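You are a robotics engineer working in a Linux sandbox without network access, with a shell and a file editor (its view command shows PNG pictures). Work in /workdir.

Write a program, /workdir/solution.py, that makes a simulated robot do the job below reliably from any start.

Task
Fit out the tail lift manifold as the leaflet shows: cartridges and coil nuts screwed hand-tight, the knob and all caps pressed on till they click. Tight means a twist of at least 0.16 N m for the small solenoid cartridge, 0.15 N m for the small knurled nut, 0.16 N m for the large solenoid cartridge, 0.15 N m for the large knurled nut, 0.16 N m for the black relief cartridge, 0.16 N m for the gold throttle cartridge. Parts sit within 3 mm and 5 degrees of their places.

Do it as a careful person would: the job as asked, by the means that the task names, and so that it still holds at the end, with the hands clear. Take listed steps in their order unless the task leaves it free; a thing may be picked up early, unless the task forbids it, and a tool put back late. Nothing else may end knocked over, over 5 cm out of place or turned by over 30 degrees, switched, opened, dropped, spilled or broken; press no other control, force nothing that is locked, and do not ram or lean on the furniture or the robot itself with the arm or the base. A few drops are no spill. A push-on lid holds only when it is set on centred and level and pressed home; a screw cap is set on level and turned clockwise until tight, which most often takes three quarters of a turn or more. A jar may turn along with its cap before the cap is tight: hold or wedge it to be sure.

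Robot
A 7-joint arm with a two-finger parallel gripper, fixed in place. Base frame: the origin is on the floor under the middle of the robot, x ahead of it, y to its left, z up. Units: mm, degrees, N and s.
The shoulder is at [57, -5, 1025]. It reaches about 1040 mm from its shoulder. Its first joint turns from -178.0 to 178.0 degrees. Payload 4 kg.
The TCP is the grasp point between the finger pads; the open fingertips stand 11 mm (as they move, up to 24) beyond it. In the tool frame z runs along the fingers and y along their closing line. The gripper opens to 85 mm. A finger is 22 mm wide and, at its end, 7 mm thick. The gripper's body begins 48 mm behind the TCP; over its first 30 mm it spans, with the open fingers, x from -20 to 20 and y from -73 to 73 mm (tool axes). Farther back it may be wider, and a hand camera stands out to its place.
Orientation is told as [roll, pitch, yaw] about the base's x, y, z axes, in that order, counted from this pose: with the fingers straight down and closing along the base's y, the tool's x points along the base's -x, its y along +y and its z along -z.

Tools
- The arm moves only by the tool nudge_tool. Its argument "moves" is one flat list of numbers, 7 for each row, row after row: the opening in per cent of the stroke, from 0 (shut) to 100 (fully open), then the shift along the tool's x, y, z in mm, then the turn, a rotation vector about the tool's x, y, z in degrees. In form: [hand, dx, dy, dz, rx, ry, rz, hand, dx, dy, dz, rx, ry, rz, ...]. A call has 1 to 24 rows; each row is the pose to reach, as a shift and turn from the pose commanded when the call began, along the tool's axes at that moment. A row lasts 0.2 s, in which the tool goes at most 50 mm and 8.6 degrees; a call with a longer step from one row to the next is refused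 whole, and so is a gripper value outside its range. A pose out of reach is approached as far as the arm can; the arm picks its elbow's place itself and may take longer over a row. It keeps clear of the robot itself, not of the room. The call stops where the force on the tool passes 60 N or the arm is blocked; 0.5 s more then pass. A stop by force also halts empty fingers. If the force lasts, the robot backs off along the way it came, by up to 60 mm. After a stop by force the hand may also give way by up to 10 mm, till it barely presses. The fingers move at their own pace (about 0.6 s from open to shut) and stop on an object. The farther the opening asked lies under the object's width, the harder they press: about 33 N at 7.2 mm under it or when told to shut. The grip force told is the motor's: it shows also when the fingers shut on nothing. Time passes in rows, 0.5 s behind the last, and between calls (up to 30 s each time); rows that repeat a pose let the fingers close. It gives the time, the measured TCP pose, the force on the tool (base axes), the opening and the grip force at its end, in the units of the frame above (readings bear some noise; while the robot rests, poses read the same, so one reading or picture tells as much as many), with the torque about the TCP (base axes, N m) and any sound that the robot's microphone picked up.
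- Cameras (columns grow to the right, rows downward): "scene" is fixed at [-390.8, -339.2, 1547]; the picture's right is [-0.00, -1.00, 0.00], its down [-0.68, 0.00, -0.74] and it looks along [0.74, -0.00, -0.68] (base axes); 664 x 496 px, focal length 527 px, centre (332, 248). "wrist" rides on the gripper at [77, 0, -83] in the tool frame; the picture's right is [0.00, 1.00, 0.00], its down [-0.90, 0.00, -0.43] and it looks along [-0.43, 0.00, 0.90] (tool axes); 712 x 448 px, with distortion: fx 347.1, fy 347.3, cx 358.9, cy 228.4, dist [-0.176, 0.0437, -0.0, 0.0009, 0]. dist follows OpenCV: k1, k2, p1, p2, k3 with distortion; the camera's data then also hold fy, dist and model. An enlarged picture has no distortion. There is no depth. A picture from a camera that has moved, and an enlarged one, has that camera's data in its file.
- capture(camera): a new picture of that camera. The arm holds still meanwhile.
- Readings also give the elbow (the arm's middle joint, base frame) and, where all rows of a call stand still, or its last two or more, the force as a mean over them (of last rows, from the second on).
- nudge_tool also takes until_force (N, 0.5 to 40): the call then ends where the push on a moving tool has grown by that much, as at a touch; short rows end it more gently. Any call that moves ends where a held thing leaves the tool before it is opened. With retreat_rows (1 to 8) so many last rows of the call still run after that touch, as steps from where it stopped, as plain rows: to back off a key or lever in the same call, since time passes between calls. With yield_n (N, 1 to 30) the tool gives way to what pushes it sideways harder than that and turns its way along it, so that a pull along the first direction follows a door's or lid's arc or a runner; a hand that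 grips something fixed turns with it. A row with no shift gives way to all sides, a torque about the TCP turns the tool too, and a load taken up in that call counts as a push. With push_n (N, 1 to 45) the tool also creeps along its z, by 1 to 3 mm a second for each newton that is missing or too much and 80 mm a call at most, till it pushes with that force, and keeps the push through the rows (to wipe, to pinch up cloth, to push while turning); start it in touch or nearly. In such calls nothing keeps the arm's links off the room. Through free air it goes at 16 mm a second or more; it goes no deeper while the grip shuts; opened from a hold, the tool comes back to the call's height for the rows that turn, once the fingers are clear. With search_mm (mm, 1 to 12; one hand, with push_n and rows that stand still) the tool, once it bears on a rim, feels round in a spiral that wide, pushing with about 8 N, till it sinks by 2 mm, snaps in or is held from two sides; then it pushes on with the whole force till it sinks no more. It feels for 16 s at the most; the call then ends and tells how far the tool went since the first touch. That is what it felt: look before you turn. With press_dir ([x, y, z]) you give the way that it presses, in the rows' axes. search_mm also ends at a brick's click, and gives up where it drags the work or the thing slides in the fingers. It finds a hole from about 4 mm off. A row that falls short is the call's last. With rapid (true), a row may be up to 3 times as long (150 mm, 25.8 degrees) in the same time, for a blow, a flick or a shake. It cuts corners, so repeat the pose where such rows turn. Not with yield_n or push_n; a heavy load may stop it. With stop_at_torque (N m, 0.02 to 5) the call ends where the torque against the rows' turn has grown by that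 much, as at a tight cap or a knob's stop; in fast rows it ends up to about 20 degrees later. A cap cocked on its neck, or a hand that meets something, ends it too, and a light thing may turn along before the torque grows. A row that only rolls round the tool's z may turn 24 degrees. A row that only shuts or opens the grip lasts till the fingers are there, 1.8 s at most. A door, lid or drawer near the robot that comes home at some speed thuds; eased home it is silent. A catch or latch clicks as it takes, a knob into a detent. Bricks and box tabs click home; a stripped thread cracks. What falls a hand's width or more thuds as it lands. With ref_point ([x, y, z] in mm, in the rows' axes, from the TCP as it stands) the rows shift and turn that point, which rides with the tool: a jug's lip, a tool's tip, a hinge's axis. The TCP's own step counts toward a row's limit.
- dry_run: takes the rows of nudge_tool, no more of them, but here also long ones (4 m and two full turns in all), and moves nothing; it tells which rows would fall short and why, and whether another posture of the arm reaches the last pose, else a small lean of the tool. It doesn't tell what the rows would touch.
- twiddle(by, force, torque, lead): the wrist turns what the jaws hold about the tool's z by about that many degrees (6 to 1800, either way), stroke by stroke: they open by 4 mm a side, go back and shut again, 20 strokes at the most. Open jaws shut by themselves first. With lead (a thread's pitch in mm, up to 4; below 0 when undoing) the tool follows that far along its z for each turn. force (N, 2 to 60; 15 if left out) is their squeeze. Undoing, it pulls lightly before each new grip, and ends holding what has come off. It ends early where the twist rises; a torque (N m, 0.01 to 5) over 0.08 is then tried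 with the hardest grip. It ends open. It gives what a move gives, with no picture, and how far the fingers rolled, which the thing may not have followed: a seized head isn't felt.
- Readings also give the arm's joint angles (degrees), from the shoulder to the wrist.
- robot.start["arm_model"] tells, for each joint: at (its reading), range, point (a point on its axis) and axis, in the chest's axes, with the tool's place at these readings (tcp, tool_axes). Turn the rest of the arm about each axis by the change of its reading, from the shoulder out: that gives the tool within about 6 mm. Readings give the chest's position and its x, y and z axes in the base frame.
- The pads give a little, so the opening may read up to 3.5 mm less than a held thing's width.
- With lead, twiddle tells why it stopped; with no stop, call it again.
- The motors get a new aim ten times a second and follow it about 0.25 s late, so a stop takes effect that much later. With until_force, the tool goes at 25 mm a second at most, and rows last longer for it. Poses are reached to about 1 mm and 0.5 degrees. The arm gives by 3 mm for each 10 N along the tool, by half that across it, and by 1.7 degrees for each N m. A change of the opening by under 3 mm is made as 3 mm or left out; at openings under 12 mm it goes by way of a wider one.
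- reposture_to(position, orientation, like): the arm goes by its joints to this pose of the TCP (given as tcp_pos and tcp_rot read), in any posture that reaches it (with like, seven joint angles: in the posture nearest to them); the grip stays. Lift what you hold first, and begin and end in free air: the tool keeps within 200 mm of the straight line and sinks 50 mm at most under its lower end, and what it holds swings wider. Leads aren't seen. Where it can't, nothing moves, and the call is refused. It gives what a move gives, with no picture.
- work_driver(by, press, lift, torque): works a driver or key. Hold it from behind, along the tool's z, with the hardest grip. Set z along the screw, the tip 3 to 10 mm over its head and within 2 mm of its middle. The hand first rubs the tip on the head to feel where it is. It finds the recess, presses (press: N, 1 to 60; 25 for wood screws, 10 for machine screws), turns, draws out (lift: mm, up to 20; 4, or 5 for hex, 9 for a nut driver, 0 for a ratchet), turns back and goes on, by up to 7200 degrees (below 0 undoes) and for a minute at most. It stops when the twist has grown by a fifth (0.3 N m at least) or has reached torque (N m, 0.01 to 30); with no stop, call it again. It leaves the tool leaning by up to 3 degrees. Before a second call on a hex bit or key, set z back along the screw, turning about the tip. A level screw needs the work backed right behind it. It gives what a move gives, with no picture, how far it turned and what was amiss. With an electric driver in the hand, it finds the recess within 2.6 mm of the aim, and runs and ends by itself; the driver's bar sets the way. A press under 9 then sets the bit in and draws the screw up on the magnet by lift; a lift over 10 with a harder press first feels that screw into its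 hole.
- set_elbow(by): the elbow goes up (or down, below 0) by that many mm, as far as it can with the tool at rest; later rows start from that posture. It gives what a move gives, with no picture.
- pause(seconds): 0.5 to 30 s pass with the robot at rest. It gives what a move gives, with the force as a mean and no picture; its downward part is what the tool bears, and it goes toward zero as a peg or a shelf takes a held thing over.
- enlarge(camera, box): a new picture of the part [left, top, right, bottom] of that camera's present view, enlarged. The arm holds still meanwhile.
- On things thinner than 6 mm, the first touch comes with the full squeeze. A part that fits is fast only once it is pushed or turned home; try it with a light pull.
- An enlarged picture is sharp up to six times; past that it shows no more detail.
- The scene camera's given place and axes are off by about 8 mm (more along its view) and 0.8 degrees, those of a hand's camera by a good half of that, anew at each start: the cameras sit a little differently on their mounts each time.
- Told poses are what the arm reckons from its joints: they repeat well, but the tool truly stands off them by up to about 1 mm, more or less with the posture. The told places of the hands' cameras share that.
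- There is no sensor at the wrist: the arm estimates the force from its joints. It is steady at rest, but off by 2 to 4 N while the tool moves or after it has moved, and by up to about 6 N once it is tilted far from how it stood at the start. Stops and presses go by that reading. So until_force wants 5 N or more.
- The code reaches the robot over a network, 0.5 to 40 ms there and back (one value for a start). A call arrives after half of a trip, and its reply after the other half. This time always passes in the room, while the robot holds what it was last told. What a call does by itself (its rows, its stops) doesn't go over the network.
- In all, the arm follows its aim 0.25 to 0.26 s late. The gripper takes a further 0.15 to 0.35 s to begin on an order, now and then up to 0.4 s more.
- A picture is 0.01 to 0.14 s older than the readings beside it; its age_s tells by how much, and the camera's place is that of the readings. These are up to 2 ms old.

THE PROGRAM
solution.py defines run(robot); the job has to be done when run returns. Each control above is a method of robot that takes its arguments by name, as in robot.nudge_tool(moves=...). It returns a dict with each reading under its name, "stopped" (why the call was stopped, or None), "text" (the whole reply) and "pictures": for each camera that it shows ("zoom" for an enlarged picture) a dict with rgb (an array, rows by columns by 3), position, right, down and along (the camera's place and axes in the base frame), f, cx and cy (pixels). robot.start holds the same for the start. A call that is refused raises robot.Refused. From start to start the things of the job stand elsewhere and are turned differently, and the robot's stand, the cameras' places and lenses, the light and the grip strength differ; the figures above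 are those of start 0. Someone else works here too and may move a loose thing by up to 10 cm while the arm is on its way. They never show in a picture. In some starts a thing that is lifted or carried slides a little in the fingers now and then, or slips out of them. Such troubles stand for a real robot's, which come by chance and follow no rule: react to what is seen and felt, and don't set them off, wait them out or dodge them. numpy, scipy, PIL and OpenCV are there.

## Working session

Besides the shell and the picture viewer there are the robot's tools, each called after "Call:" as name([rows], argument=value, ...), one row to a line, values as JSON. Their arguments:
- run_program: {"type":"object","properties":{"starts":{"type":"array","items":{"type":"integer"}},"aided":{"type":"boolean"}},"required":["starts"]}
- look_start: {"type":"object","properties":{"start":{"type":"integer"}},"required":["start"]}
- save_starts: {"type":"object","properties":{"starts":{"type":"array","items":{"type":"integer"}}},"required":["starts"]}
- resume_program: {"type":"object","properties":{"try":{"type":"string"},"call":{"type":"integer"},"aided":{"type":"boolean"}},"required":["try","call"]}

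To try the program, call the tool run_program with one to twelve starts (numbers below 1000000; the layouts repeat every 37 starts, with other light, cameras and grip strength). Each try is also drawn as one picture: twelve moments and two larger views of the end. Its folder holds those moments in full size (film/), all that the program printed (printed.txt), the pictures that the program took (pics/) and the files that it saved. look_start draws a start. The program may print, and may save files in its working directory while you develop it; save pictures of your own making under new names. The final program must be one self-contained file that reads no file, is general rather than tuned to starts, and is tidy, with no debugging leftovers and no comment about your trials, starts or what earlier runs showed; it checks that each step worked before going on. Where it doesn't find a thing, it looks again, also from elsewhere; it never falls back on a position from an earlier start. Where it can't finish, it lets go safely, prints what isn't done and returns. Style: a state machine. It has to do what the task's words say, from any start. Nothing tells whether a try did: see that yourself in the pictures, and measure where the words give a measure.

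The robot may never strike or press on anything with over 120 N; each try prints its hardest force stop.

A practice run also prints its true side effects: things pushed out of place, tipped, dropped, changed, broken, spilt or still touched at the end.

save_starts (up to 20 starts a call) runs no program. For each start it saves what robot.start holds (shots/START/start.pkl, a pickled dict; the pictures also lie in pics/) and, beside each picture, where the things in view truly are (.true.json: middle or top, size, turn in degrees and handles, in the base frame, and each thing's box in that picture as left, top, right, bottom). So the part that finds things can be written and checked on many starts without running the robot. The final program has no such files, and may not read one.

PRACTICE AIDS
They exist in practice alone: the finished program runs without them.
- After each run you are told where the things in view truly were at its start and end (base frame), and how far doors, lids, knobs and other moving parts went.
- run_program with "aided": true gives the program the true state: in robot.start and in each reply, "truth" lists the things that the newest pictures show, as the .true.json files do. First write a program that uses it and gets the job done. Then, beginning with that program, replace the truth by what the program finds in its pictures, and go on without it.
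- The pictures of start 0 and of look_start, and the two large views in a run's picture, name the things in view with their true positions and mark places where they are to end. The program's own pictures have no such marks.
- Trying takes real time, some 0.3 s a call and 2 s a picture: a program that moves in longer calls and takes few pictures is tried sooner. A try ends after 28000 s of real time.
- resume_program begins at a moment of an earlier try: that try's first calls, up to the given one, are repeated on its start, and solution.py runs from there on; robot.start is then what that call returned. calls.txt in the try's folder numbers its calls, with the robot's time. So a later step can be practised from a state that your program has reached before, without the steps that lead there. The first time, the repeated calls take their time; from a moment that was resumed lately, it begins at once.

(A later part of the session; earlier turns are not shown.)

```bash
cd /workdir; cat src/a_base.py src/d_arm.py src/f_parts.py
```

```text
"""Fit out the tail lift manifold in the order of its leaflet.

Lengths are in mm, angles in degrees, forces in N and torques in N m.  A pose is a 4 x 4 matrix in the base
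frame.  A part's own frame has z along its axis and its origin at the end that goes on first.  The manifold's
frame lies in the middle of its top face, x from port P to port T and y towards the leaflet.
"""
from dataclasses import dataclass
from functools import cached_property, lru_cache
from itertools import product

import cv2
import numpy as np
from scipy.ndimage import gaussian_filter1d
from scipy.optimize import linear_sum_assignment
from scipy.sparse import coo_matrix
from scipy.sparse.csgraph import dijkstra
from scipy.spatial import ConvexHull, cKDTree
from scipy.spatial.transform import Rotation

UP = np.array([0., 0., 1.])


class Fault(Exception):
    """A piece of the work did not come off."""


# ---------------------------------------------------------------- poses

def rot(axis, angle):
    return Rotation.from_euler(axis, angle, degrees=True).as_matrix()


def pose(position=(0, 0, 0), axes=np.eye(3)):
    out = np.eye(4)
    out[:3, :3], out[:3, 3] = axes, position
    return out


def twist(six):
    """The pose for a shift and a rotation vector."""
    return pose(six[:3], Rotation.from_rotvec(six[3:6], degrees=True).as_matrix())


def untwist(frame):
    return np.r_[frame[:3, 3], Rotation.from_matrix(frame[:3, :3]).as_rotvec(degrees=True)]


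def inverse(frame):
    return pose(-frame[:3, :3].T @ frame[:3, 3], frame[:3, :3].T)


def carry(frame, points):
    return np.asarray(points, float) @ frame[:3, :3].T + frame[:3, 3]


def shifted(frame, shift):
    return pose(frame[:3, 3] + shift, frame[:3, :3])


def spun(angle):
    return pose(axes=rot('z', angle))


def unit(vector):
    return vector / (np.linalg.norm(vector, axis=-1, keepdims=True) + 1e-12)


def heading(vector):
    return float(np.degrees(np.arctan2(vector[1], vector[0])))


def wrap(angle):
    return (angle + 180) % 360 - 180


def tilt_of(frame):
    return float(np.degrees(np.arccos(np.clip(frame[2, 2], -1, 1))))


def downward(yaw, lean=0.):
    """Tool axes: fingers down, turned by yaw, then leant about their closing line (above 0: camera side up)."""
    return rot('z', yaw) @ np.diag([-1., 1., -1.]) @ rot('y', lean)


def circle(radius, z=0., count=24, centre=(0, 0)):
    angle = np.linspace(0, 2 * np.pi, count, endpoint=False)
    return np.c_[centre[0] + radius * np.cos(angle), centre[1] + radius * np.sin(angle), np.full(count, float(z))]



# ---------------------------------------------------------------- the arm

FULL = 85.
WRIST = 309.
SPAN = (262., 718.)


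def tip(width):
    """How far the fingertips stand beyond the TCP at that opening."""
    return 24.4 - 57.15 * (1 - np.sqrt(1 - ((min(width, FULL) / 2 - 6) / 57.15) ** 2))


@lru_cache(None)
def hand(width):
    """Boxes round the gripper, its camera and the wrist as rows of low and high corners, for y >= 0."""
    inner, end = width / 2, tip(width)
    widest = 62 + .13 * width
    return np.array([
        [-11, inner, end - 6, 11, inner + 7, end],
        [-11, inner, end - 39, 11, inner + 13.5, end - 6],
        [-15, inner, end - 45, 15, inner + 26, end - 39],
        [-15, inner, end - 58, 15, inner + 33, end - 44],
        [-19, min(inner, .6 * inner + 4), -64, 19, (inner + 35 + widest) / 2, end - 55],
        [-21, 0, -97, 21, widest, -47.5],
        [-39, 0, -150, 39, 40, -94],
        [-56, 0, -123, -28, 19, -78],
        [58, 0, -120, 99, 16, -76],
        [35, 0, -126, 62, 8, -104],
        [30, 0, -172, 82, 51, -126],
        [-46, 0, -WRIST - 46, 46, 46, -150]], float)


@lru_cache(None)
def fingers(width):
    """What hides the view of the wrist camera."""
    return Shape([box(b[0::3], sorted(side * (b[1::3] + (-.5, 0))), b[2::3], 'print')
                  for b in hand(width)[:5] for side in (1, -1)] + [box((-17, 17), (-60, 60), (-90, -50), 'print')])


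class Chain:
    """The arm's kinematics, for many postures at once."""

    def __init__(self, start):
        model, chest = start['arm_model'], pose(start['chest position'], np.array(start['chest axes']).T)
        self.at, self.limits = np.array(model['at']), np.array(model['range'])
        self.points, self.axes = carry(chest, model['point']), unit(np.array(model['axis']) @ chest[:3, :3].T)
        self.tool = chest @ pose(model['tcp'], np.array(model['tool_axes']).T)
        self.skew = np.cross(np.eye(3), self.axes[:, None])
        self.shoulder = self.points[1]

    def forward(self, joints):
        """Tool poses, and each joint's point and axis."""
        angles = np.radians(np.atleast_2d(joints) - self.at)[..., None, None]
        turns = np.eye(3) + np.sin(angles) * self.skew + (1 - np.cos(angles)) * (self.skew @ self.skew)
        frames, points, axes = np.tile(np.eye(4), (len(turns), 1, 1)), [], []
        for index, point in enumerate(self.points):
            points.append(frames[:, :3, :3] @ point + frames[:, :3, 3])
            axes.append(frames[:, :3, :3] @ self.axes[index])
            frames[:, :3, :3] = frames[:, :3, :3] @ turns[:, index]
            frames[:, :3, 3] = points[-1] - frames[:, :3, :3] @ point
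        return frames @ self.tool, np.stack(points, 1), np.stack(axes, 1)

    def solve(self, goal, seeds, steps=30):
        """The postures that the seeds lead to, and which of them reach the goal, or each its own goal."""
        joints = np.array(seeds, float)
        for _ in range(steps):
            tools, points, axes = self.forward(joints)
            turn = Rotation.from_matrix(goal[..., :3, :3] @ tools[:, :3, :3].transpose(0, 2, 1)).as_rotvec()
            error = np.c_[(goal[..., :3, 3] - tools[:, :3, 3]) / 300, turn]
            reached = np.linalg.norm(error, axis=1) < 2e-3
            if reached.all():
                break
            slope = np.concatenate([np.cross(axes, tools[:, None, :3, 3] - points) / 300, axes], 2)
            step = (slope @ np.linalg.solve(slope.transpose(0, 2, 1) @ slope + 1e-3 * np.eye(6), error[..., None]))[..., 0]
            joints = wrap(joints + np.degrees(step * np.minimum(1, .5 / (abs(step).max(1, keepdims=True) + 1e-9))))
        return joints, reached

    def room(self, joints):
        return np.minimum(joints - self.limits[:, 0], self.limits[:, 1] - joints).min(-1)

    def stretch(self, goals):
        """The distance from the shoulder to the wrist."""
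        return np.linalg.norm(goals[..., :3, 3] - WRIST * goals[..., :3, 2] - self.shoulder, axis=-1)

    def spans(self, goals, margin=0.):
        stretch = self.stretch(goals)
        return (stretch > SPAN[0] + margin) & (stretch < SPAN[1] - margin)

    def posture(self, goal, near=None):
        """Joint angles for the goal with the elbow up and the wrist unflipped, or None."""
        wrist = goal[:3, 3] - WRIST * goal[:3, 2] - self.shoulder
        roll = wrap(heading(-goal[:3, 0] + goal[:3, 2] * goal[2, 0] / (goal[2, 2] - 1.01)) - heading(wrist) - 180)
        seeds = [[heading(wrist), 40, 0, 90, j5, j6, wrap(roll + j7)] for j5, j6, j7 in
                 ((0, 55, 0), (0, -35, 0), (60, 55, 45), (-60, 55, -45), (60, 55, -45), (-60, 55, 45))]
        joints, reached = self.solve(goal, seeds)
        cost = 3 * np.maximum(30 - self.room(joints), 0) + abs(joints[:, 2]) + .5 * abs(joints[:, 4])
        if near is not None:
            cost += .1 * abs(joints - near).sum(1)
        cost[~reached | (self.room(joints) < 4) | (abs(joints[:, 2]) > 70) | (joints[:, 1] < -45)] = np.inf
        return joints[cost.argmin()] if np.isfinite(cost.min()) else None


def between(start, goal, shares):
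    step = untwist(inverse(start) @ goal)
    return [start @ twist(step * share) for share in shares]


def sweep(first, last, least=0):
    """Postures from one to another, all joints moving together."""
    return np.linspace(first, last, 2 + max(int(abs(last - first).max() / 3), least))


def paced(path, speed, turn):
    """Poses along the path, one for each row, that start and end gently."""
    steps = np.array([untwist(inverse(a) @ b) for a, b in zip(path, path[1:])])
    rows = np.maximum(np.linalg.norm(steps[:, :3], axis=1) / (speed / 5), np.linalg.norm(steps[:, 3:], axis=1) / turn)
    clock = np.r_[0, np.cumsum(rows + 1e-6)]
    count = int(np.ceil(clock[-1]))
    pace = np.ones(count) if speed <= 60 or clock[-1] < .4 else np.r_[.3, .7, np.ones(max(count - 2, 0)), .7, .3]
    places = np.interp(np.cumsum(pace) / pace.sum() * clock[-1], clock, np.arange(len(path)))
    legs = np.minimum(places.astype(int), len(steps) - 1)
    return [path[leg] @ twist(steps[leg] * (place - leg)) for leg, place in zip(legs, places)]


class Arm:
    """The robot's controls in terms of poses.  The aim is the pose last commanded, which rows start from."""

    def __init__(self, robot):
        self.robot, self.reply, self.chain = robot, robot.start, Chain(robot.start)
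        self.aim, self.opening, self.clicked = self.tcp, FULL, False

    @property
    def tcp(self):
        axes = Rotation.from_euler('xyz', self.reply['tcp_rot'], degrees=True).as_matrix() @ downward(0)
        return pose(self.reply['tcp_pos'], axes)

    @property
    def joints(self):
        return np.array(self.reply['joint angles'])

    @property
    def width(self):
        return self.reply['width']

    @property
    def stopped(self):
        return self.reply['stopped'] or ''

    def call(self, control, aim, **arguments):
        """Work a control that should leave the arm at that aim; it comes to rest within a millimetre of it."""
        self.reply = getattr(self.robot, control)(**arguments)
        sounds = ' '.join(line for line in self.reply['text'].split('\n') if line.startswith('heard'))
        self.clicked |= 'snap' in sounds or 'click' in sounds
        error = untwist(inverse(aim) @ self.tcp)
        near = not self.stopped and np.linalg.norm(error[:3]) < 1.5 and np.linalg.norm(error[3:]) < .5
        self.aim = aim @ twist(error * (.25 if near else 1))

    def nudge(self, poses, **options):
        rows = [(self.opening / FULL * 100, *untwist(inverse(self.aim) @ goal)) for goal in poses]
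        self.call('nudge_tool', poses[-1], moves=np.ravel(rows).tolist(), **options)

    def follow(self, poses, **stops):
        """Send one pose for each row; False where the arm stopped or fell short."""
        for first in range(0, len(poses), 24):
            batch = poses[first:first + 24]
            self.nudge(batch, **stops)
            error = untwist(inverse(batch[-1]) @ self.tcp)
            if self.stopped or abs(error[:3]).max() > 14 or abs(error[3:]).max() > 4:
                return False
            if first + 24 < len(poses):
                self.aim = batch[-1]
        return True

    def line(self, goal, speed=200., hold=0, **stops):
        return self.follow(paced([self.aim, goal], speed, 8.3) + [goal] * hold, **stops)

    def wind(self, axis, angle, pace, rise, **stops):
        """Turn the hand about an upright axis, by pace degrees a row at most, while it rises."""
        start = self.aim
        upright = start[2, 2] < -.999
        shares = middles(abs(angle), pace if upright else min(pace, 7))
        shares += shares[0]
        if upright:
            return self.follow([start @ pose((0, 0, -rise * share), rot('z', -angle * share)) for share in shares], **stops)
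        return self.follow([axis @ pose((0, 0, rise * share), rot('z', angle * share)) @ inverse(axis) @ start
                            for share in shares], **stops)

    def twiddle(self, angle, torque):
        """Run what is between the fingers down its thread; gives how far the fingers have turned it."""
        self.call('twiddle', self.aim, by=angle, force=20, torque=torque, lead=LEAD)
        self.aim, self.opening = self.tcp, self.width
        return abs(self.reply['fingers rolled'])

    def stroke(self, shift, force):
        """Press down, and keep pressing while the hand shifts."""
        poses = [self.aim] * 3 + paced([self.aim, shifted(self.aim, shift)], 20, 8)
        self.nudge(poses, push_n=force, press_dir=(-self.aim[2, :3]).tolist())
        self.aim = self.tcp

    def feel(self, width, force):
        """Push straight down and feel round for a way in."""
        self.nudge([self.aim] * 3, push_n=force, search_mm=width, press_dir=(-self.aim[2, :3]).tolist())
        self.aim = self.tcp

    def grip(self, opening):
        self.opening = float(np.clip(opening, 0, FULL))
        self.nudge([self.aim])

    def rest(self):
        self.call('pause', self.aim, seconds=.5)

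    def reposture(self, goal, joints):
        angles = Rotation.from_matrix(goal[:3, :3] @ downward(0)).as_euler('xyz', degrees=True)
        try:
            self.call('reposture_to', goal, position=goal[:3, 3].tolist(), orientation=angles.tolist(), like=joints.tolist())
        except self.robot.Refused:
            return False
        return not self.stopped

    def picture(self, camera='wrist', frame=None):
        reply = self.robot.capture(camera=camera) if frame is None else self.robot.enlarge(camera=camera, box=frame)
        return next(iter(reply['pictures'].values()))

# ---------------------------------------------------------------- the parts and the leaflet's steps

@dataclass(eq=False)
class Kind:
    """A sort of part.  Its bands, each (low, high, width, whether six-sided), are where the fingers may take it."""
    name: str
    family: str
    shape: Shape
    bands: list
    lying: tuple

    @property
    def length(self):
        return self.shape.corners[:, 2].max()

    @property
    def girth(self):
        return np.hypot(*self.shape.corners[:, :2].T).max()

    @property
    def head(self):
        """The band that takes the most twist."""
        return self.bands[2 if self.family == 'cartridge' else 0]

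    @property
    def stable(self):
        """The tilts in which it may be set down on the bench."""
        return (90,) if self.family == 'cartridge' else (0, 90)

    @property
    def likeness(self):
        """The least share of its outline that a picture bears out when its pose is right."""
        return .45 if self.family in ('cartridge', 'coil') else .62

    @cached_property
    def area(self):
        """The size of its outline, on average over all sides."""
        return np.linalg.norm(self.shape.skin[1], axis=1).sum() / 4

    @cached_property
    def core(self):
        """Its shape without a plug that stands out to one side."""
        return Shape(self.shape.solids[:1], self.shape.holes) if self.family == 'coil' else self.shape

    def tilts(self, any_way):
        """How it may rest: as it is laid out, or any way that it can after a fall."""
        if self.family == 'cartridge':
            return 0, 90
        return (0, 90) if any_way else (90,) if self is TAMPER else (0,)

    def resting(self, x, y, level, tilt, turn):
        """The part with its middle over a place of a level surface: upright, lying or upside down."""
        slope, height = self.lying if tilt == 90 else (tilt, self.length / 2)
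        return Thing(self.shape, pose((x, y, level + height), rot('z', turn) @ rot('y', slope))
                     @ pose((0, 0, -self.length / 2)), self)


def cap(name, family, colour, width, height):
    shape = Shape([rod(width / 2, 0, height, colour, (0, 1))], [(0, 0, 0, width / 2 - 2.5, -1)], 3.)
    return Kind(name, family, shape, [(0, height, width, False)], (90, width / 2))


def ring(name, family, colour, width, height, bore):
    holes = [(0, 0, height, bore / 2, 1), (0, 0, 0, bore / 2, -1)]
    shape = Shape([rod(width / 2, 0, height, colour, (.7, .7))], holes, 3.)
    return Kind(name, family, shape, [(0, height, width, False)], (90, width / 2))


def coil(name, width, height, bore):
    plug = box((-9, 9), (width / 2 - 3, width / 2 + 11), (height / 2 - 8, height / 2 + 8), 'metal')
    holes = [(0, 0, height, bore / 2, 1), (0, 0, 0, bore / 2, -1)]
    shape = Shape([rod(width / 2, 0, height, 'coil', (.7, .7)), plug], holes)
    return Kind(name, 'coil', shape, [(0, height, width, False)], (90, width / 2))


def cartridge(name, colour, nose, flats, above, lying):
    solids = [rod(nose, 0, 10, 'steel', (1, 0)), rod(nose - 1.2, 10, 22, 'steel'), rod(nose + 1.3, 22, 36, colour),
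              hexagon(flats, 36, 50, colour)]
    bands, low = [(0, 22, 2 * nose + 1.8, False), (22, 36, 2 * nose + 2.8, False), (36, 50, flats, True)], 50
    for radius, high, paint in above:
        solids.append(rod(radius, low, high, paint))
        bands += [(low, high, 2 * radius, False)] * (high - low > 17)
        low = high
    return Kind(name, 'cartridge', Shape(solids, spacing=3.), bands, lying)


RED = cap('red port cap', 'cap', 'red', 24, 17)
YELLOW = cap('yellow port cap', 'cap', 'yellow', 20.8, 17)
BLACK = cap('black port cap', 'cap', 'black', 17.2, 17)
BLUE = cap('blue port cap', 'cap', 'blue', 28, 17)
TAMPER = cap('orange tamper cap', 'cap', 'orange', 23.8, 38.7)
KNOB = cap('green throttle knob', 'cap', 'green', 29.8, 18)
SMALL_SPACER = ring('small coil spacer', 'spacer', 'white', 25, 9, 13.6)
LARGE_SPACER = ring('large coil spacer', 'spacer', 'white', 28, 9, 16.6)
SMALL_NUT = ring('small knurled nut', 'nut', 'black', 28, 15, 11)
LARGE_NUT = ring('large knurled nut', 'nut', 'black', 31, 15, 14)
SMALL_COIL = coil('small valve coil', 36.6, 40, 15)
LARGE_COIL = coil('large valve coil', 45.6, 50, 18)
THROTTLE = cartridge('gold throttle cartridge', 'gold', 6.6, 27, [(8, 57, 'gold'), (4, 70, 'steel')], (79, 13.3))
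RELIEF = cartridge('black relief cartridge', 'black', 9.6, 32, [(9, 68, 'black'), (6.2, 73, 'steel'), (3.5, 84, 'steel')],
                   (80, 17.))
SMALL_VALVE = cartridge('small solenoid cartridge', 'steel', 8.1, 27, [(6.4, 95, 'steel'), (5, 112, 'steel')], (90, 13.5))
LARGE_VALVE = cartridge('large solenoid cartridge', 'steel', 11.7, 36, [(7.9, 105, 'steel'), (6.4, 122, 'steel')], (90, 18.))


@dataclass(eq=False)
class Step:
    """A part and its place.  The heights are those of its lower end over the block: as it meets the place, when it
    is set on and when it is home.  A part that is screwed has to take the twist."""
    kind: Kind
    place: str
    meets: float
    rests: float
    home: float
    twist: float = 0.

    def seat(self, manifold, height):
        return manifold @ pose((*{**PORTS, **BORES}[self.place][:2], height))

    def __str__(self):
        return f'{self.kind.name} at {self.place}'


STEPS = [*(Step(kind, port, 22.3, 8.5, 8.5) for kind, port in zip((RED, YELLOW, YELLOW, BLACK, YELLOW, YELLOW, BLUE), PORTS)),
         Step(THROTTLE, 'FC', 0, -31.3, -36, .35), Step(RELIEF, 'RV', 0, -31.3, -36, .35),
         Step(SMALL_VALVE, 'SV1', 0, -31.3, -36, .42), Step(LARGE_VALVE, 'SV2', 0, -31.3, -36, .42),
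         Step(SMALL_SPACER, 'SV1', 76, 17, 14), Step(LARGE_SPACER, 'SV2', 86, 22, 14),
         Step(SMALL_COIL, 'SV1', 76, 23, 23), Step(LARGE_COIL, 'SV2', 86, 23, 23),
         Step(SMALL_NUT, 'SV1', 76, 73, 63, .27), Step(LARGE_NUT, 'SV2', 86, 83, 73, .27),
         Step(TAMPER, 'RV', 48, 14.5, 14.5), Step(KNOB, 'FC', 34, 21, 21)]
LEAD = 1.5
```

```bash
cd /workdir; cat src/g_find.py
```

```text
# ---------------------------------------------------------------- finding the loose parts

BENCH_COLOUR = np.array([110, 150, 125])
LEVELS = BENCH + np.array([0, 8, 29, HEIGHT])
MISFIT = 4.
# Each paint's ranges of hue, saturation and brightness; the sides of neutral things take on the bench's green.
PAINTS = {'bench': [((198, 222), (.24, .4), (-.6, .3)), ((195, 230), (.2, .34), (-.9, -.25))],
          'red': [((-26, 6), (.3, 3), (-1.4, 1))],
          'orange': [((297, 325), (.45, 3), (-1.2, 1))],
          'yellow': [((264, 284), (.55, 3), (-.9, 1))],
          'gold': [((250, 295), (.2, 1.1), (-1.6, 1))],
          'green': [((200, 224), (.55, 3), (-1.3, .5))],
          'blue': [((85, 150), (.3, 3), (-1.3, 1))],
          'white': [((0, 360), (0, .19), (-.3, 1)), ((195, 260), (0, .27), (-.8, -.2))],
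          'steel': [((0, 360), (0, .17), (-1.3, 1)), ((190, 240), (0, .29), (-1.3, -.25))],
          'black': [((0, 360), (0, .17), (-3, -.15)), ((190, 240), (0, .3), (-3, -.65))]}
PAINTS['metal'] = PAINTS['white'] + PAINTS['steel'] + PAINTS['black']
PAINTS['coil'] = PAINTS['black'] + [((225, 270), (.15, .9), (-2, -.3))]


def balance(views):
    """The gains that give the bench its usual colour."""
    pixels = np.concatenate([view.rgb[::4, ::4].reshape(-1, 3) for view in views])
    return BENCH_COLOUR / np.median(pixels[(greenness(pixels) > .1) & (pixels[:, 1] > 60)], 0)


def bench_top(views, manifold, step=6.):
    """The outline of as much of the bench as the pictures show."""
    level = manifold @ pose((0, 0, -HEIGHT))
    xs, ys = np.arange(-900, 900, step), np.arange(-600, 600, step)
    plans = [view.plan(level, xs, ys) for view in views]
    green = np.any([covered & (misfit(tones_of(rgb), 'bench') < 2) for rgb, covered in plans], 0)
    _, labels, sizes, _ = cv2.connectedComponentsWithStats(cv2.erode(np.uint8(green), np.ones((3, 3))))
    rows, columns = np.nonzero((labels > 0) & (sizes[labels, 4] > 60))
    return ConvexHull(carry(level, np.c_[xs[columns], ys[rows], 0 * rows])[:, :2]).equations


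def beyond(top, points):
    """How far each point lies outside the bench's outline."""
    return (points[..., :2] @ top[:, :2].T + top[:, 2]).max(-1)


def tones_of(rgb):
    logs = np.log(rgb + 15)
    red, blue = logs[..., 0] - logs[..., 1], logs[..., 2] - logs[..., 1]
    return np.degrees(np.arctan2(blue, red)), np.hypot(red, blue), logs.max(-1) - np.float32(np.log(165))


def misfit(tones, paint):
    hue, saturation, light = tones
    least = np.full(hue.shape, MISFIT, np.float32)
    for hues, saturations, lights in PAINTS[paint]:
        turn = np.maximum(abs(wrap(hue - sum(hues) / 2)) - (hues[1] - hues[0]) / 2, 0) * saturation / 57.3
        least = np.minimum(least, (turn / .03) ** 2 + ((saturation - saturation.clip(*saturations)) / .03) ** 2
                           + ((light - light.clip(*lights)) / .12) ** 2)
    return least


class Chart:
    """A picture with, for each pixel, how badly the bench and the things known so far account for its colour."""

    def __init__(self, view, top, things):
        self.view, self.misfits = view, {}
        self.tones = tones_of(cv2.GaussianBlur(view.rgb, (0, 0), .6))
        coarse = np.stack(np.meshgrid(*(np.arange(size // 8) * 8 + 3.5 for size in view.size)), -1)
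        rays, floor = (values.reshape(*coarse.shape[:2], 3) for values in
                       (view.rays(coarse.reshape(-1, 2)), view.on_level(coarse.reshape(-1, 2), BENCH)))
        self.rays = unit(cv2.resize(rays, tuple(view.size)))
        self.tried = np.zeros(self.rays.shape[:2], bool)
        self.depth = np.full(self.rays.shape[:2], np.inf, np.float32)
        self.unexplained = self.misfit('bench') * (cv2.resize(beyond(top, floor), tuple(view.size)) < 0)
        for thing in (*view.blockers, *things):
            self.add(thing)

    @cached_property
    def ridges(self):
        """For each of eight directions, how clearly each pixel lies on an edge that runs that way."""
        logs = cv2.GaussianBlur(np.log(self.view.rgb + 25), (0, 0), .9)
        slopes = np.stack([cv2.Sobel(logs, -1, *order) for order in ((1, 0), (0, 1))], -1) / 8
        along = abs(slopes @ np.float32(circle(1, 0, 16)[:8, :2].T)).max(2)
        return cv2.dilate(np.clip((np.roll(along, 4, 2) - 1.5 * along) / .03, 0, 1), np.ones((3, 3)))

    def traced(self, thing, shifts):
        """For each shift of a thing, the length of its outline that lies on edges, less half of what is in sight."""
        points, ways = thing.shape.outline(carry(inverse(thing.frame), self.view.eye), 4.)
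        along = np.diff(self.view.project(carry(thing.frame, [points, points + .1 * ways])), axis=0)[0]
        sector = np.rint(np.arctan2(along[:, 1], along[:, 0]) * 8 / np.pi).astype(int) % 8
        spots = carry(thing.frame, points) + shifts[:, None]
        pixels = self.view.project(spots)
        x, y = np.moveaxis(np.clip(np.rint(pixels).astype(int), 0, self.view.size - 1), -1, 0)
        seen = self.view.contains(pixels) & (np.linalg.norm(spots - self.view.eye, axis=-1) < self.depth[y, x] + 3)
        return ((self.ridges[y, x, sector] - .5) * seen).sum(1)

    def misfit(self, paint):
        if paint not in self.misfits:
            self.misfits[paint] = misfit(self.tones, paint) if paint in PAINTS else np.zeros_like(self.depth)
            if paint == 'steel':
                self.misfits[paint] = np.minimum(self.misfits[paint], self.misfit('bench') + 1.5)
        return self.misfits[paint]

    def cast(self, thing):
        """The window of the picture that a thing lies in, and there the depth of each of its solids."""
        pixels = self.view.project(thing.cloud)
        pixels = pixels[self.view.contains(pixels, -40)]
        if not self.view.contains(pixels).any():
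            return np.s_[:0, :0], []
        low, high = np.maximum(pixels.min(0) - 6, 0).astype(int), (pixels.max(0) + 7).astype(int)
        window, step = np.s_[low[1]:high[1], low[0]:high[0]], 1 + int(np.prod(high - low) ** .5 / 70)
        rays = cv2.blur(self.rays[window], (step, step), anchor=(0, 0))[::step, ::step] @ np.float32(thing.frame[:3, :3])
        eye, (height, width) = carry(inverse(thing.frame), self.view.eye), self.depth[window].shape
        return window, [cv2.resize(solid.entry(eye, rays), None, fx=step, fy=step, interpolation=cv2.INTER_NEAREST)[:height, :width]
                        for solid in thing.shape.solids]

    def add(self, thing):
        window, depths = self.cast(thing)
        fringe = np.ones((1 + 2 * int(np.clip(1.5 * self.view.scale(thing.middle), 2, 4)),) * 2)
        for solid, depth in zip(thing.shape.solids, depths):
            self.depth[window] = np.minimum(self.depth[window], depth)
            covered = cv2.dilate(np.uint8(np.isfinite(depth)), fringe) > 0
            self.unexplained[window] = np.minimum(self.unexplained[window],
                                                  np.where(covered, self.misfit(solid.colour)[window], MISFIT))

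    def account(self, thing):
        """What a thing accounts for, and how much of it is in sight, in mm2."""
        window, depths = self.cast(thing)
        if not depths:
            return np.zeros(2)
        seen = np.min(depths, 0) < self.depth[window] + 3
        wrong = np.choose(np.argmin(depths, 0), [self.misfit(solid.colour)[window] for solid in thing.shape.solids])
        return np.array([(self.unexplained[window] - wrong)[seen].sum() / MISFIT, seen.sum()]) / self.view.scale(thing.middle) ** 2

    def bare(self, thing):
        """How much of a thing's place shows the bare bench, and how much of it is in sight, in mm2."""
        window, depths = self.cast(thing)
        if not depths:
            return np.zeros(2)
        seen = np.min(depths, 0) < self.depth[window] + 3
        return np.array([(self.misfit('bench')[window][seen] < 1).sum(), seen.sum()]) / self.view.scale(thing.middle) ** 2

    def weigh(self, shape, frames, count=None):
        """Roughly what a shape would account for in each of these poses."""
        points, normals, colours = (values[:count] for values in shape.patches)
        axes = frames[:, :3, :3].transpose(0, 2, 1)
        spots = points @ axes + frames[:, None, :3, 3]
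        pixels, sight = self.view.project(spots), self.view.eye - spots
        distance = np.linalg.norm(sight, axis=-1)
        area = np.maximum(((normals @ axes) * sight).sum(-1) / distance, 0) * len(shape.patches[0]) / len(points)
        x, y = np.moveaxis(np.clip(np.rint(pixels).astype(int), 0, self.view.size - 1), -1, 0)
        area *= self.view.contains(pixels) & (distance < self.depth[y, x] + 3)
        gain = self.unexplained[y, x]
        for colour in set(colours):
            gain[:, colours == colour] -= self.misfit(colour)[y[:, colours == colour], x[:, colours == colour]]
        return (gain * area).sum(1) / MISFIT

    def stain(self):
        """The largest patch that is not accounted for and not yet looked into: its size in mm2 and its pixels."""
        mask = cv2.morphologyEx(np.uint8((self.unexplained > 2.5) & ~self.tried), cv2.MORPH_OPEN, np.ones((3, 3)))
        count, labels, stats, centres = cv2.connectedComponentsWithStats(mask)
        if count < 2:
            return 0., None
        sizes = [area / self.view.scale(spot) ** 2 for area, spot in zip(stats[1:, 4], self.view.on_level(centres[1:], BENCH + 15))]
        return max(sizes), np.argwhere(labels == 1 + np.argmax(sizes))[:, ::-1]


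def weigh(charts, shape, frames, count=None):
    return sum(chart.weigh(shape, np.array(frames), count) for chart in charts)


def account(charts, thing):
    return sum(chart.account(thing) for chart in charts)


def nudged(frame, middle, shifts, turns):
    """The pose shifted on its level and turned about the upright through a point, in all these ways."""
    frames = np.array([pose(middle, rot('z', turn)) @ pose(-middle) @ frame for turn in turns]).repeat(len(shifts), 0)
    frames[:, :2, 3] += np.tile(np.array(shifts)[:, :2], (len(turns), 1))
    return frames


def likeliest(charts, view, pixels, kind, tilt, bench):
    """The part of that kind, resting in that way behind these pixels of a view, that accounts for the most."""
    turns = range(0, 360, 15) if tilt == 90 else (0,)
    frames, step, slack = [], 5. if len(turns) > 1 else 3., 12 * (tilt != 90 and kind.length > 30)
    for level in LEVELS:
        frame = kind.resting(0, 0, level, tilt, 0).frame
        spots = view.on_level(pixels[::len(pixels) // 400 + 1], carry(frame, (0, 0, kind.length / 2))[2])
        spots = np.unique(np.rint((spots[:, None] + circle(slack, 0, 8)).reshape(-1, 3) / step), axis=0) * step
        spots = spots[(bench.level_at(spots) == level) & (beyond(bench.top, spots) < 10)]
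        frames.extend(nudged(frame, np.zeros(3), spots, turns))
    if kind.family == 'cartridge' and tilt == 0:
        frames.extend(bench.manifold @ RACK_PLACE @ pose((x, y, -23)) for x, y, *_ in RACK.holes)
    if not frames:
        return None
    frames = np.array(frames)[np.argsort(-weigh(charts, kind.core, frames, 32))[:50]]
    frame = frames[weigh(charts, kind.core, frames).argmax()]
    for step in (3, 2, 1):
        frames = nudged(frame, carry(frame, (0, 0, kind.length / 2)), step * np.array(list(product((0, -1, 1), repeat=2))),
                        (0, -3 * step, 3 * step)[:len(turns)])
        frame = frames[weigh(charts, kind.core, frames).argmax()]
    return Thing(kind.core, frame, kind)


def grounded(thing):
    """The part raised or lowered till it rests on the nearest of the level surfaces."""
    rises = LEVELS - thing.bottom
    return thing.moved(rises[abs(rises).argmin()] * UP)


def settle(thing, views, others, reaches=(3, 1.5, 1)):
    """Fit a resting part by its edges; a lying cartridge may lean on something."""
    across = unit(np.cross(UP, thing.frame[:3, 2])) if thing.lying else np.array([0., 1., 0.])
    pivot = pose(carry(thing.frame, (0, 0, thing.kind.length / 2)), np.c_[np.cross(across, UP), across, UP])
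    if thing.lying and thing.kind.family == 'cartridge':
        thing = grounded(fit(grounded(thing), views, (3, 3, .5, 0, 1, 8), reaches, others, pivot)[0])
    turns = thing.lying or thing.kind.family == 'cartridge'
    return fit(thing, views, (3, 3, .2, 0, 0, 8 * turns), reaches, others, pivot)


def plugged(coil, views, others, span):
    """The coil turned about its axis, by no more than the span, so that its plug best matches the pictures."""
    for turns in (np.arange(-span, span + 1, 3), np.arange(-2, 2.1, .5)):
        coils = [Thing(coil.kind.shape, coil.frame @ spun(turn), coil.kind) for turn in turns]
        merits = [support(other, views, others) - 100 * (other.bottom < coil.bottom - 3) for other in coils]
        coil = coils[gaussian_filter1d(merits, 1.2 / (turns[1] - turns[0]), mode='nearest').argmax()]
    return coil


def postures(thing, view, others):
    """The ways in which a part might rest where a picture shows it: on the level, or on what stands there."""
    kind, level = thing.kind, grounded(thing).bottom
    for tilt, turn in [(0, 0), *product((90,), range(0, 180, 20))]:
        height = carry(kind.resting(0, 0, level, tilt, turn).frame, (0, 0, kind.length / 2))[2]
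        x, y, _ = view.on_level(view.project(thing.middle), height)[0]
        guess = Thing(kind.core, kind.resting(x, y, level, tilt, turn).frame, kind)
        yield guess
        perches = (guess.moved(rise * unit(view.eye - guess.middle)) for rise in range(0, 30, 2))
        perch = next((perch for perch in perches if not any(perch.meets(other) for other in others)), guess)
        if perch.bottom > level + 3:
            yield perch


def resolve(thing, charts, others, any_way=False):
    """Settle what a rough search leaves open: which way a part lies and how far along, or where a coil's plug points.

    Gives the part and the share of its outline that the pictures bear out."""
    kind, views = thing.kind, [chart.view for chart in charts]
    thing, share = settle(Thing(kind.core, thing.frame, kind), views, others, (5, 3, 1.5))
    found = [(thing, share)]
    if kind.family == 'cartridge' and thing.lying:
        middle, along = carry(thing.frame, (0, 0, kind.length / 2)), heading(thing.frame[:3, 2])
        for turn, slope in product((0, 180), (0, 11, -9)):
            frame = pose(middle, rot('z', along + turn) @ rot('y', kind.lying[0] + slope))
            guesses = [Thing(kind.shape, frame @ pose((0, 0, shift - kind.length / 2)), kind) for shift in range(-24, 25, 4)]
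            guesses = [guess.moved((thing.bottom - guess.bottom) * UP) for guess in guesses]
            found.append(settle(max(guesses, key=lambda guess: account(charts, guess)[0]), views, others))
    elif kind.family != 'cartridge' and any_way and share < kind.likeness + .18:
        found += [settle(guess, views, others, (4, 2, 1.5)) for guess in postures(thing, views[0], others)]
    thing, share = max(found, key=lambda result: max(account(charts, result[0])[0], kind.area / 4) * result[1]
                       * (1 - abs(tilt_of(result[0].frame) - kind.lying[0]) / 120 * (kind.family == 'cartridge')))
    if any_way and share < kind.likeness + .05 and len(views) > 1:
        askew, better = fit(thing, views, (2, 2, 3, 8, 8, 8), (4, 3, 2, 1.5), others)
        if better > share + .15 and askew.bottom > BENCH - 2:
            thing, share = askew, better
    return settle(plugged(thing, views, others, 180), views, others, (1,)) if kind.family == 'coil' else (thing, share)


def readings(charts, chart, size, pixels, kinds, bench, any_way):
    """What a patch of a picture may be: for each kind that fits it, a merit and the part."""
    around = chart.view.on_level(pixels.mean(0), BENCH + 15) + circle(20, 0, 12)
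    charts = sorted(charts, key=lambda other: -other.view.shows(around, bench.fixed[:1]).sum() * other.view.scale(around[0])
                    - 1000 * (other is chart))[:3]
    guesses = []
    for kind in kinds:
        colours = np.min([chart.misfit(solid.colour)[pixels[:, 1], pixels[:, 0]] for solid in kind.shape.solids], 0)
        if (colours < 2).mean() * size > .1 * kind.area:
            guesses += [likeliest(charts, chart.view, pixels, kind, tilt, bench) for tilt in kind.tilts(any_way)]
    guesses = [(account(charts, thing)[0], thing) for thing in guesses if thing]
    found = {}
    for gain, thing in guesses:
        if gain > max(.6 * max(gain for gain, _ in guesses), .2 * thing.kind.area):
            thing, share = resolve(thing, charts, bench.fixed, any_way)
            gain, area = account(charts, thing)
            if share > .25 and not thing.meets(bench.furniture[-1], 6) and gain * share > max(.12 * area + .05 * thing.kind.area, found.get(thing.kind, (0,))[0]):
                found[thing.kind] = (gain * share, thing)
                thing.share = share
    return found


def search(charts, wanted, bench, any_way):
    """Parts of the wanted kinds where the pictures show something that is not accounted for."""
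    objects = []
    for _ in range(3 * len(wanted) + 6):
        (size, pixels), chart = max(((chart.stain(), chart) for chart in charts), key=lambda item: item[0][0])
        if size < .3 * min(kind.area for kind in wanted):
            break
        found = readings(charts, chart, size, pixels, dict.fromkeys(wanted), bench, any_way)
        if found:
            objects.append(found)
            for other in charts:
                other.add(max(found.values(), key=lambda item: item[0])[1])
        else:
            chart.tried[pixels[:, 1], pixels[:, 0]] = True
    merits = np.array([[found.get(kind, (0,))[0] for kind in wanted] for found in objects]).reshape(-1, len(wanted))
    return [objects[row][wanted[column]][1] for row, column in zip(*linear_sum_assignment(merits, maximize=True))
            if merits[row, column]]


def rummage(charts, kind, bench):
    """A part of that kind on the manifold or the rack, where only its edges set it off; or None."""
    grid = np.array(list(product(np.arange(-432, 174, 2.5), np.arange(-64, 65, 2.5), (0,))))
    spots, guesses = carry(bench.manifold, grid), []
    spots[:, 2] = bench.level_at(spots)
    cells = np.c_[(grid[:, :2] + (0, 65)) // 65, spots[:, 2]]
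    turns = np.arange(0, 360, 7.5) if kind.family == 'cartridge' else range(0, 180, 20)
    for cell in np.unique(cells[spots[:, 2] > BENCH], axis=0):
        members = spots[(cells == cell).all(1)]
        centre = members.mean(0)
        best = sorted(charts, key=lambda chart: -chart.view.shows(members[::9] + 8 * UP, bench.fixed[:1]).mean()
                      * chart.view.scale(centre))[:3]
        for tilt, turn in [(0, 0), *product((90,), turns)]:
            thing = Thing(kind.core, kind.resting(*centre, tilt, turn).frame, kind)
            merits = sum(chart.traced(thing, members - centre) for chart in best)
            guesses.append((merits.max(), thing.moved(members[merits.argmax()] - centre), best))
    found = []
    for _, thing, best in sorted(guesses, key=lambda guess: -guess[0])[:40]:
        if len(found) < 8 and not any(thing.meets(other, 4) for other in bench.fixed + bench.loose):
            thing, share = resolve(thing, best, bench.fixed)
            gain, area = account(best, thing)
            found.append((share + min(gain, 0) / max(area, 1), thing))
    share, thing = max(found, key=lambda result: result[0], default=(0, None))
    return thing if share > kind.likeness else None


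def flipped(thing):
    return Thing(thing.shape, thing.frame @ pose((0, 0, thing.kind.length), rot('x', 180)), thing.kind)


def hollow(view, cap, others):
    """What share of the rim of a cap's mouth a picture shows at the end that faces the camera."""
    if carry(inverse(cap.frame), view.eye)[2] > 0:
        cap = flipped(cap)
    edges = Edges(view, cap, 1, others)
    return (np.hypot(*edges.points[:, :2].T) < cap.kind.girth - 2).sum() / edges.rims


class Bench:
    """What is known to stand on the bench."""

    def __init__(self, manifold, leaflet, top):
        self.manifold, self.top, self.loose, self.fitted = manifold, top, [], {}
        self.block, self.plate, self.rack = Thing(BLOCK, manifold), Thing(PLATE, manifold), Thing(RACK, manifold @ RACK_PLACE)
        self.furniture = [self.block, self.plate, self.rack, *(Thing(shape, manifold) for shape in NIPPLES),
                          Thing(LEAFLET, leaflet @ LEAFLET_LEAN), Thing(LEAFLET_STAND, leaflet)]

    @property
    def fixed(self):
        return self.furniture + list(self.fitted.values())

    def besides(self, thing):
        return [other for other in self.fixed + self.loose if other is not thing]

    def level_at(self, points):
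        level = np.full(len(points), BENCH)
        for thing, height in zip((self.plate, self.rack, self.block), LEVELS[1:]):
            local = carry(inverse(thing.frame), points)
            level[(abs(local[:, :2]) < thing.shape.corners[:, :2].max(0)).all(1)] = height
        return level

    def update(self, views, kinds, any_way=False):
        """Bring the loose parts up to date with new pictures; kinds lists all that should be lying about."""
        charts, unsure, wanted = [Chart(view, self.top, self.fixed) for view in views], [], list(kinds)
        for thing in sorted(self.loose, key=lambda thing: np.linalg.norm(thing.middle - views[0].eye)):
            bare, area = sum(chart.bare(thing) for chart in charts)
            if area > .15 * thing.kind.area and bare > .8 * area:
                self.loose.remove(thing)
                continue
            if area > .5 * thing.kind.area:
                settled, share = settle(thing, views, self.besides(thing))
                if share < .4:
                    unsure.append(thing)
                    continue
                thing.frame = settled.frame if share > .6 else thing.frame
                wanted.remove(thing.kind)
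            for chart in charts:
                chart.add(thing)
        for new in search(charts, wanted, self, any_way) if wanted else ():
            alike = [thing for thing in self.loose if thing.kind is new.kind]
            new.sure = not any_way and new.kind is not TAMPER
            if len(alike) < kinds.count(new.kind):
                self.loose.append(new)
                continue
            old = min(alike, key=lambda thing: np.linalg.norm(thing.middle - new.middle) - 200 * (thing in unsure))
            if np.linalg.norm(old.middle - new.middle) < 130 and new.share > .5:
                old.frame, old.sure = new.frame, new.sure
```

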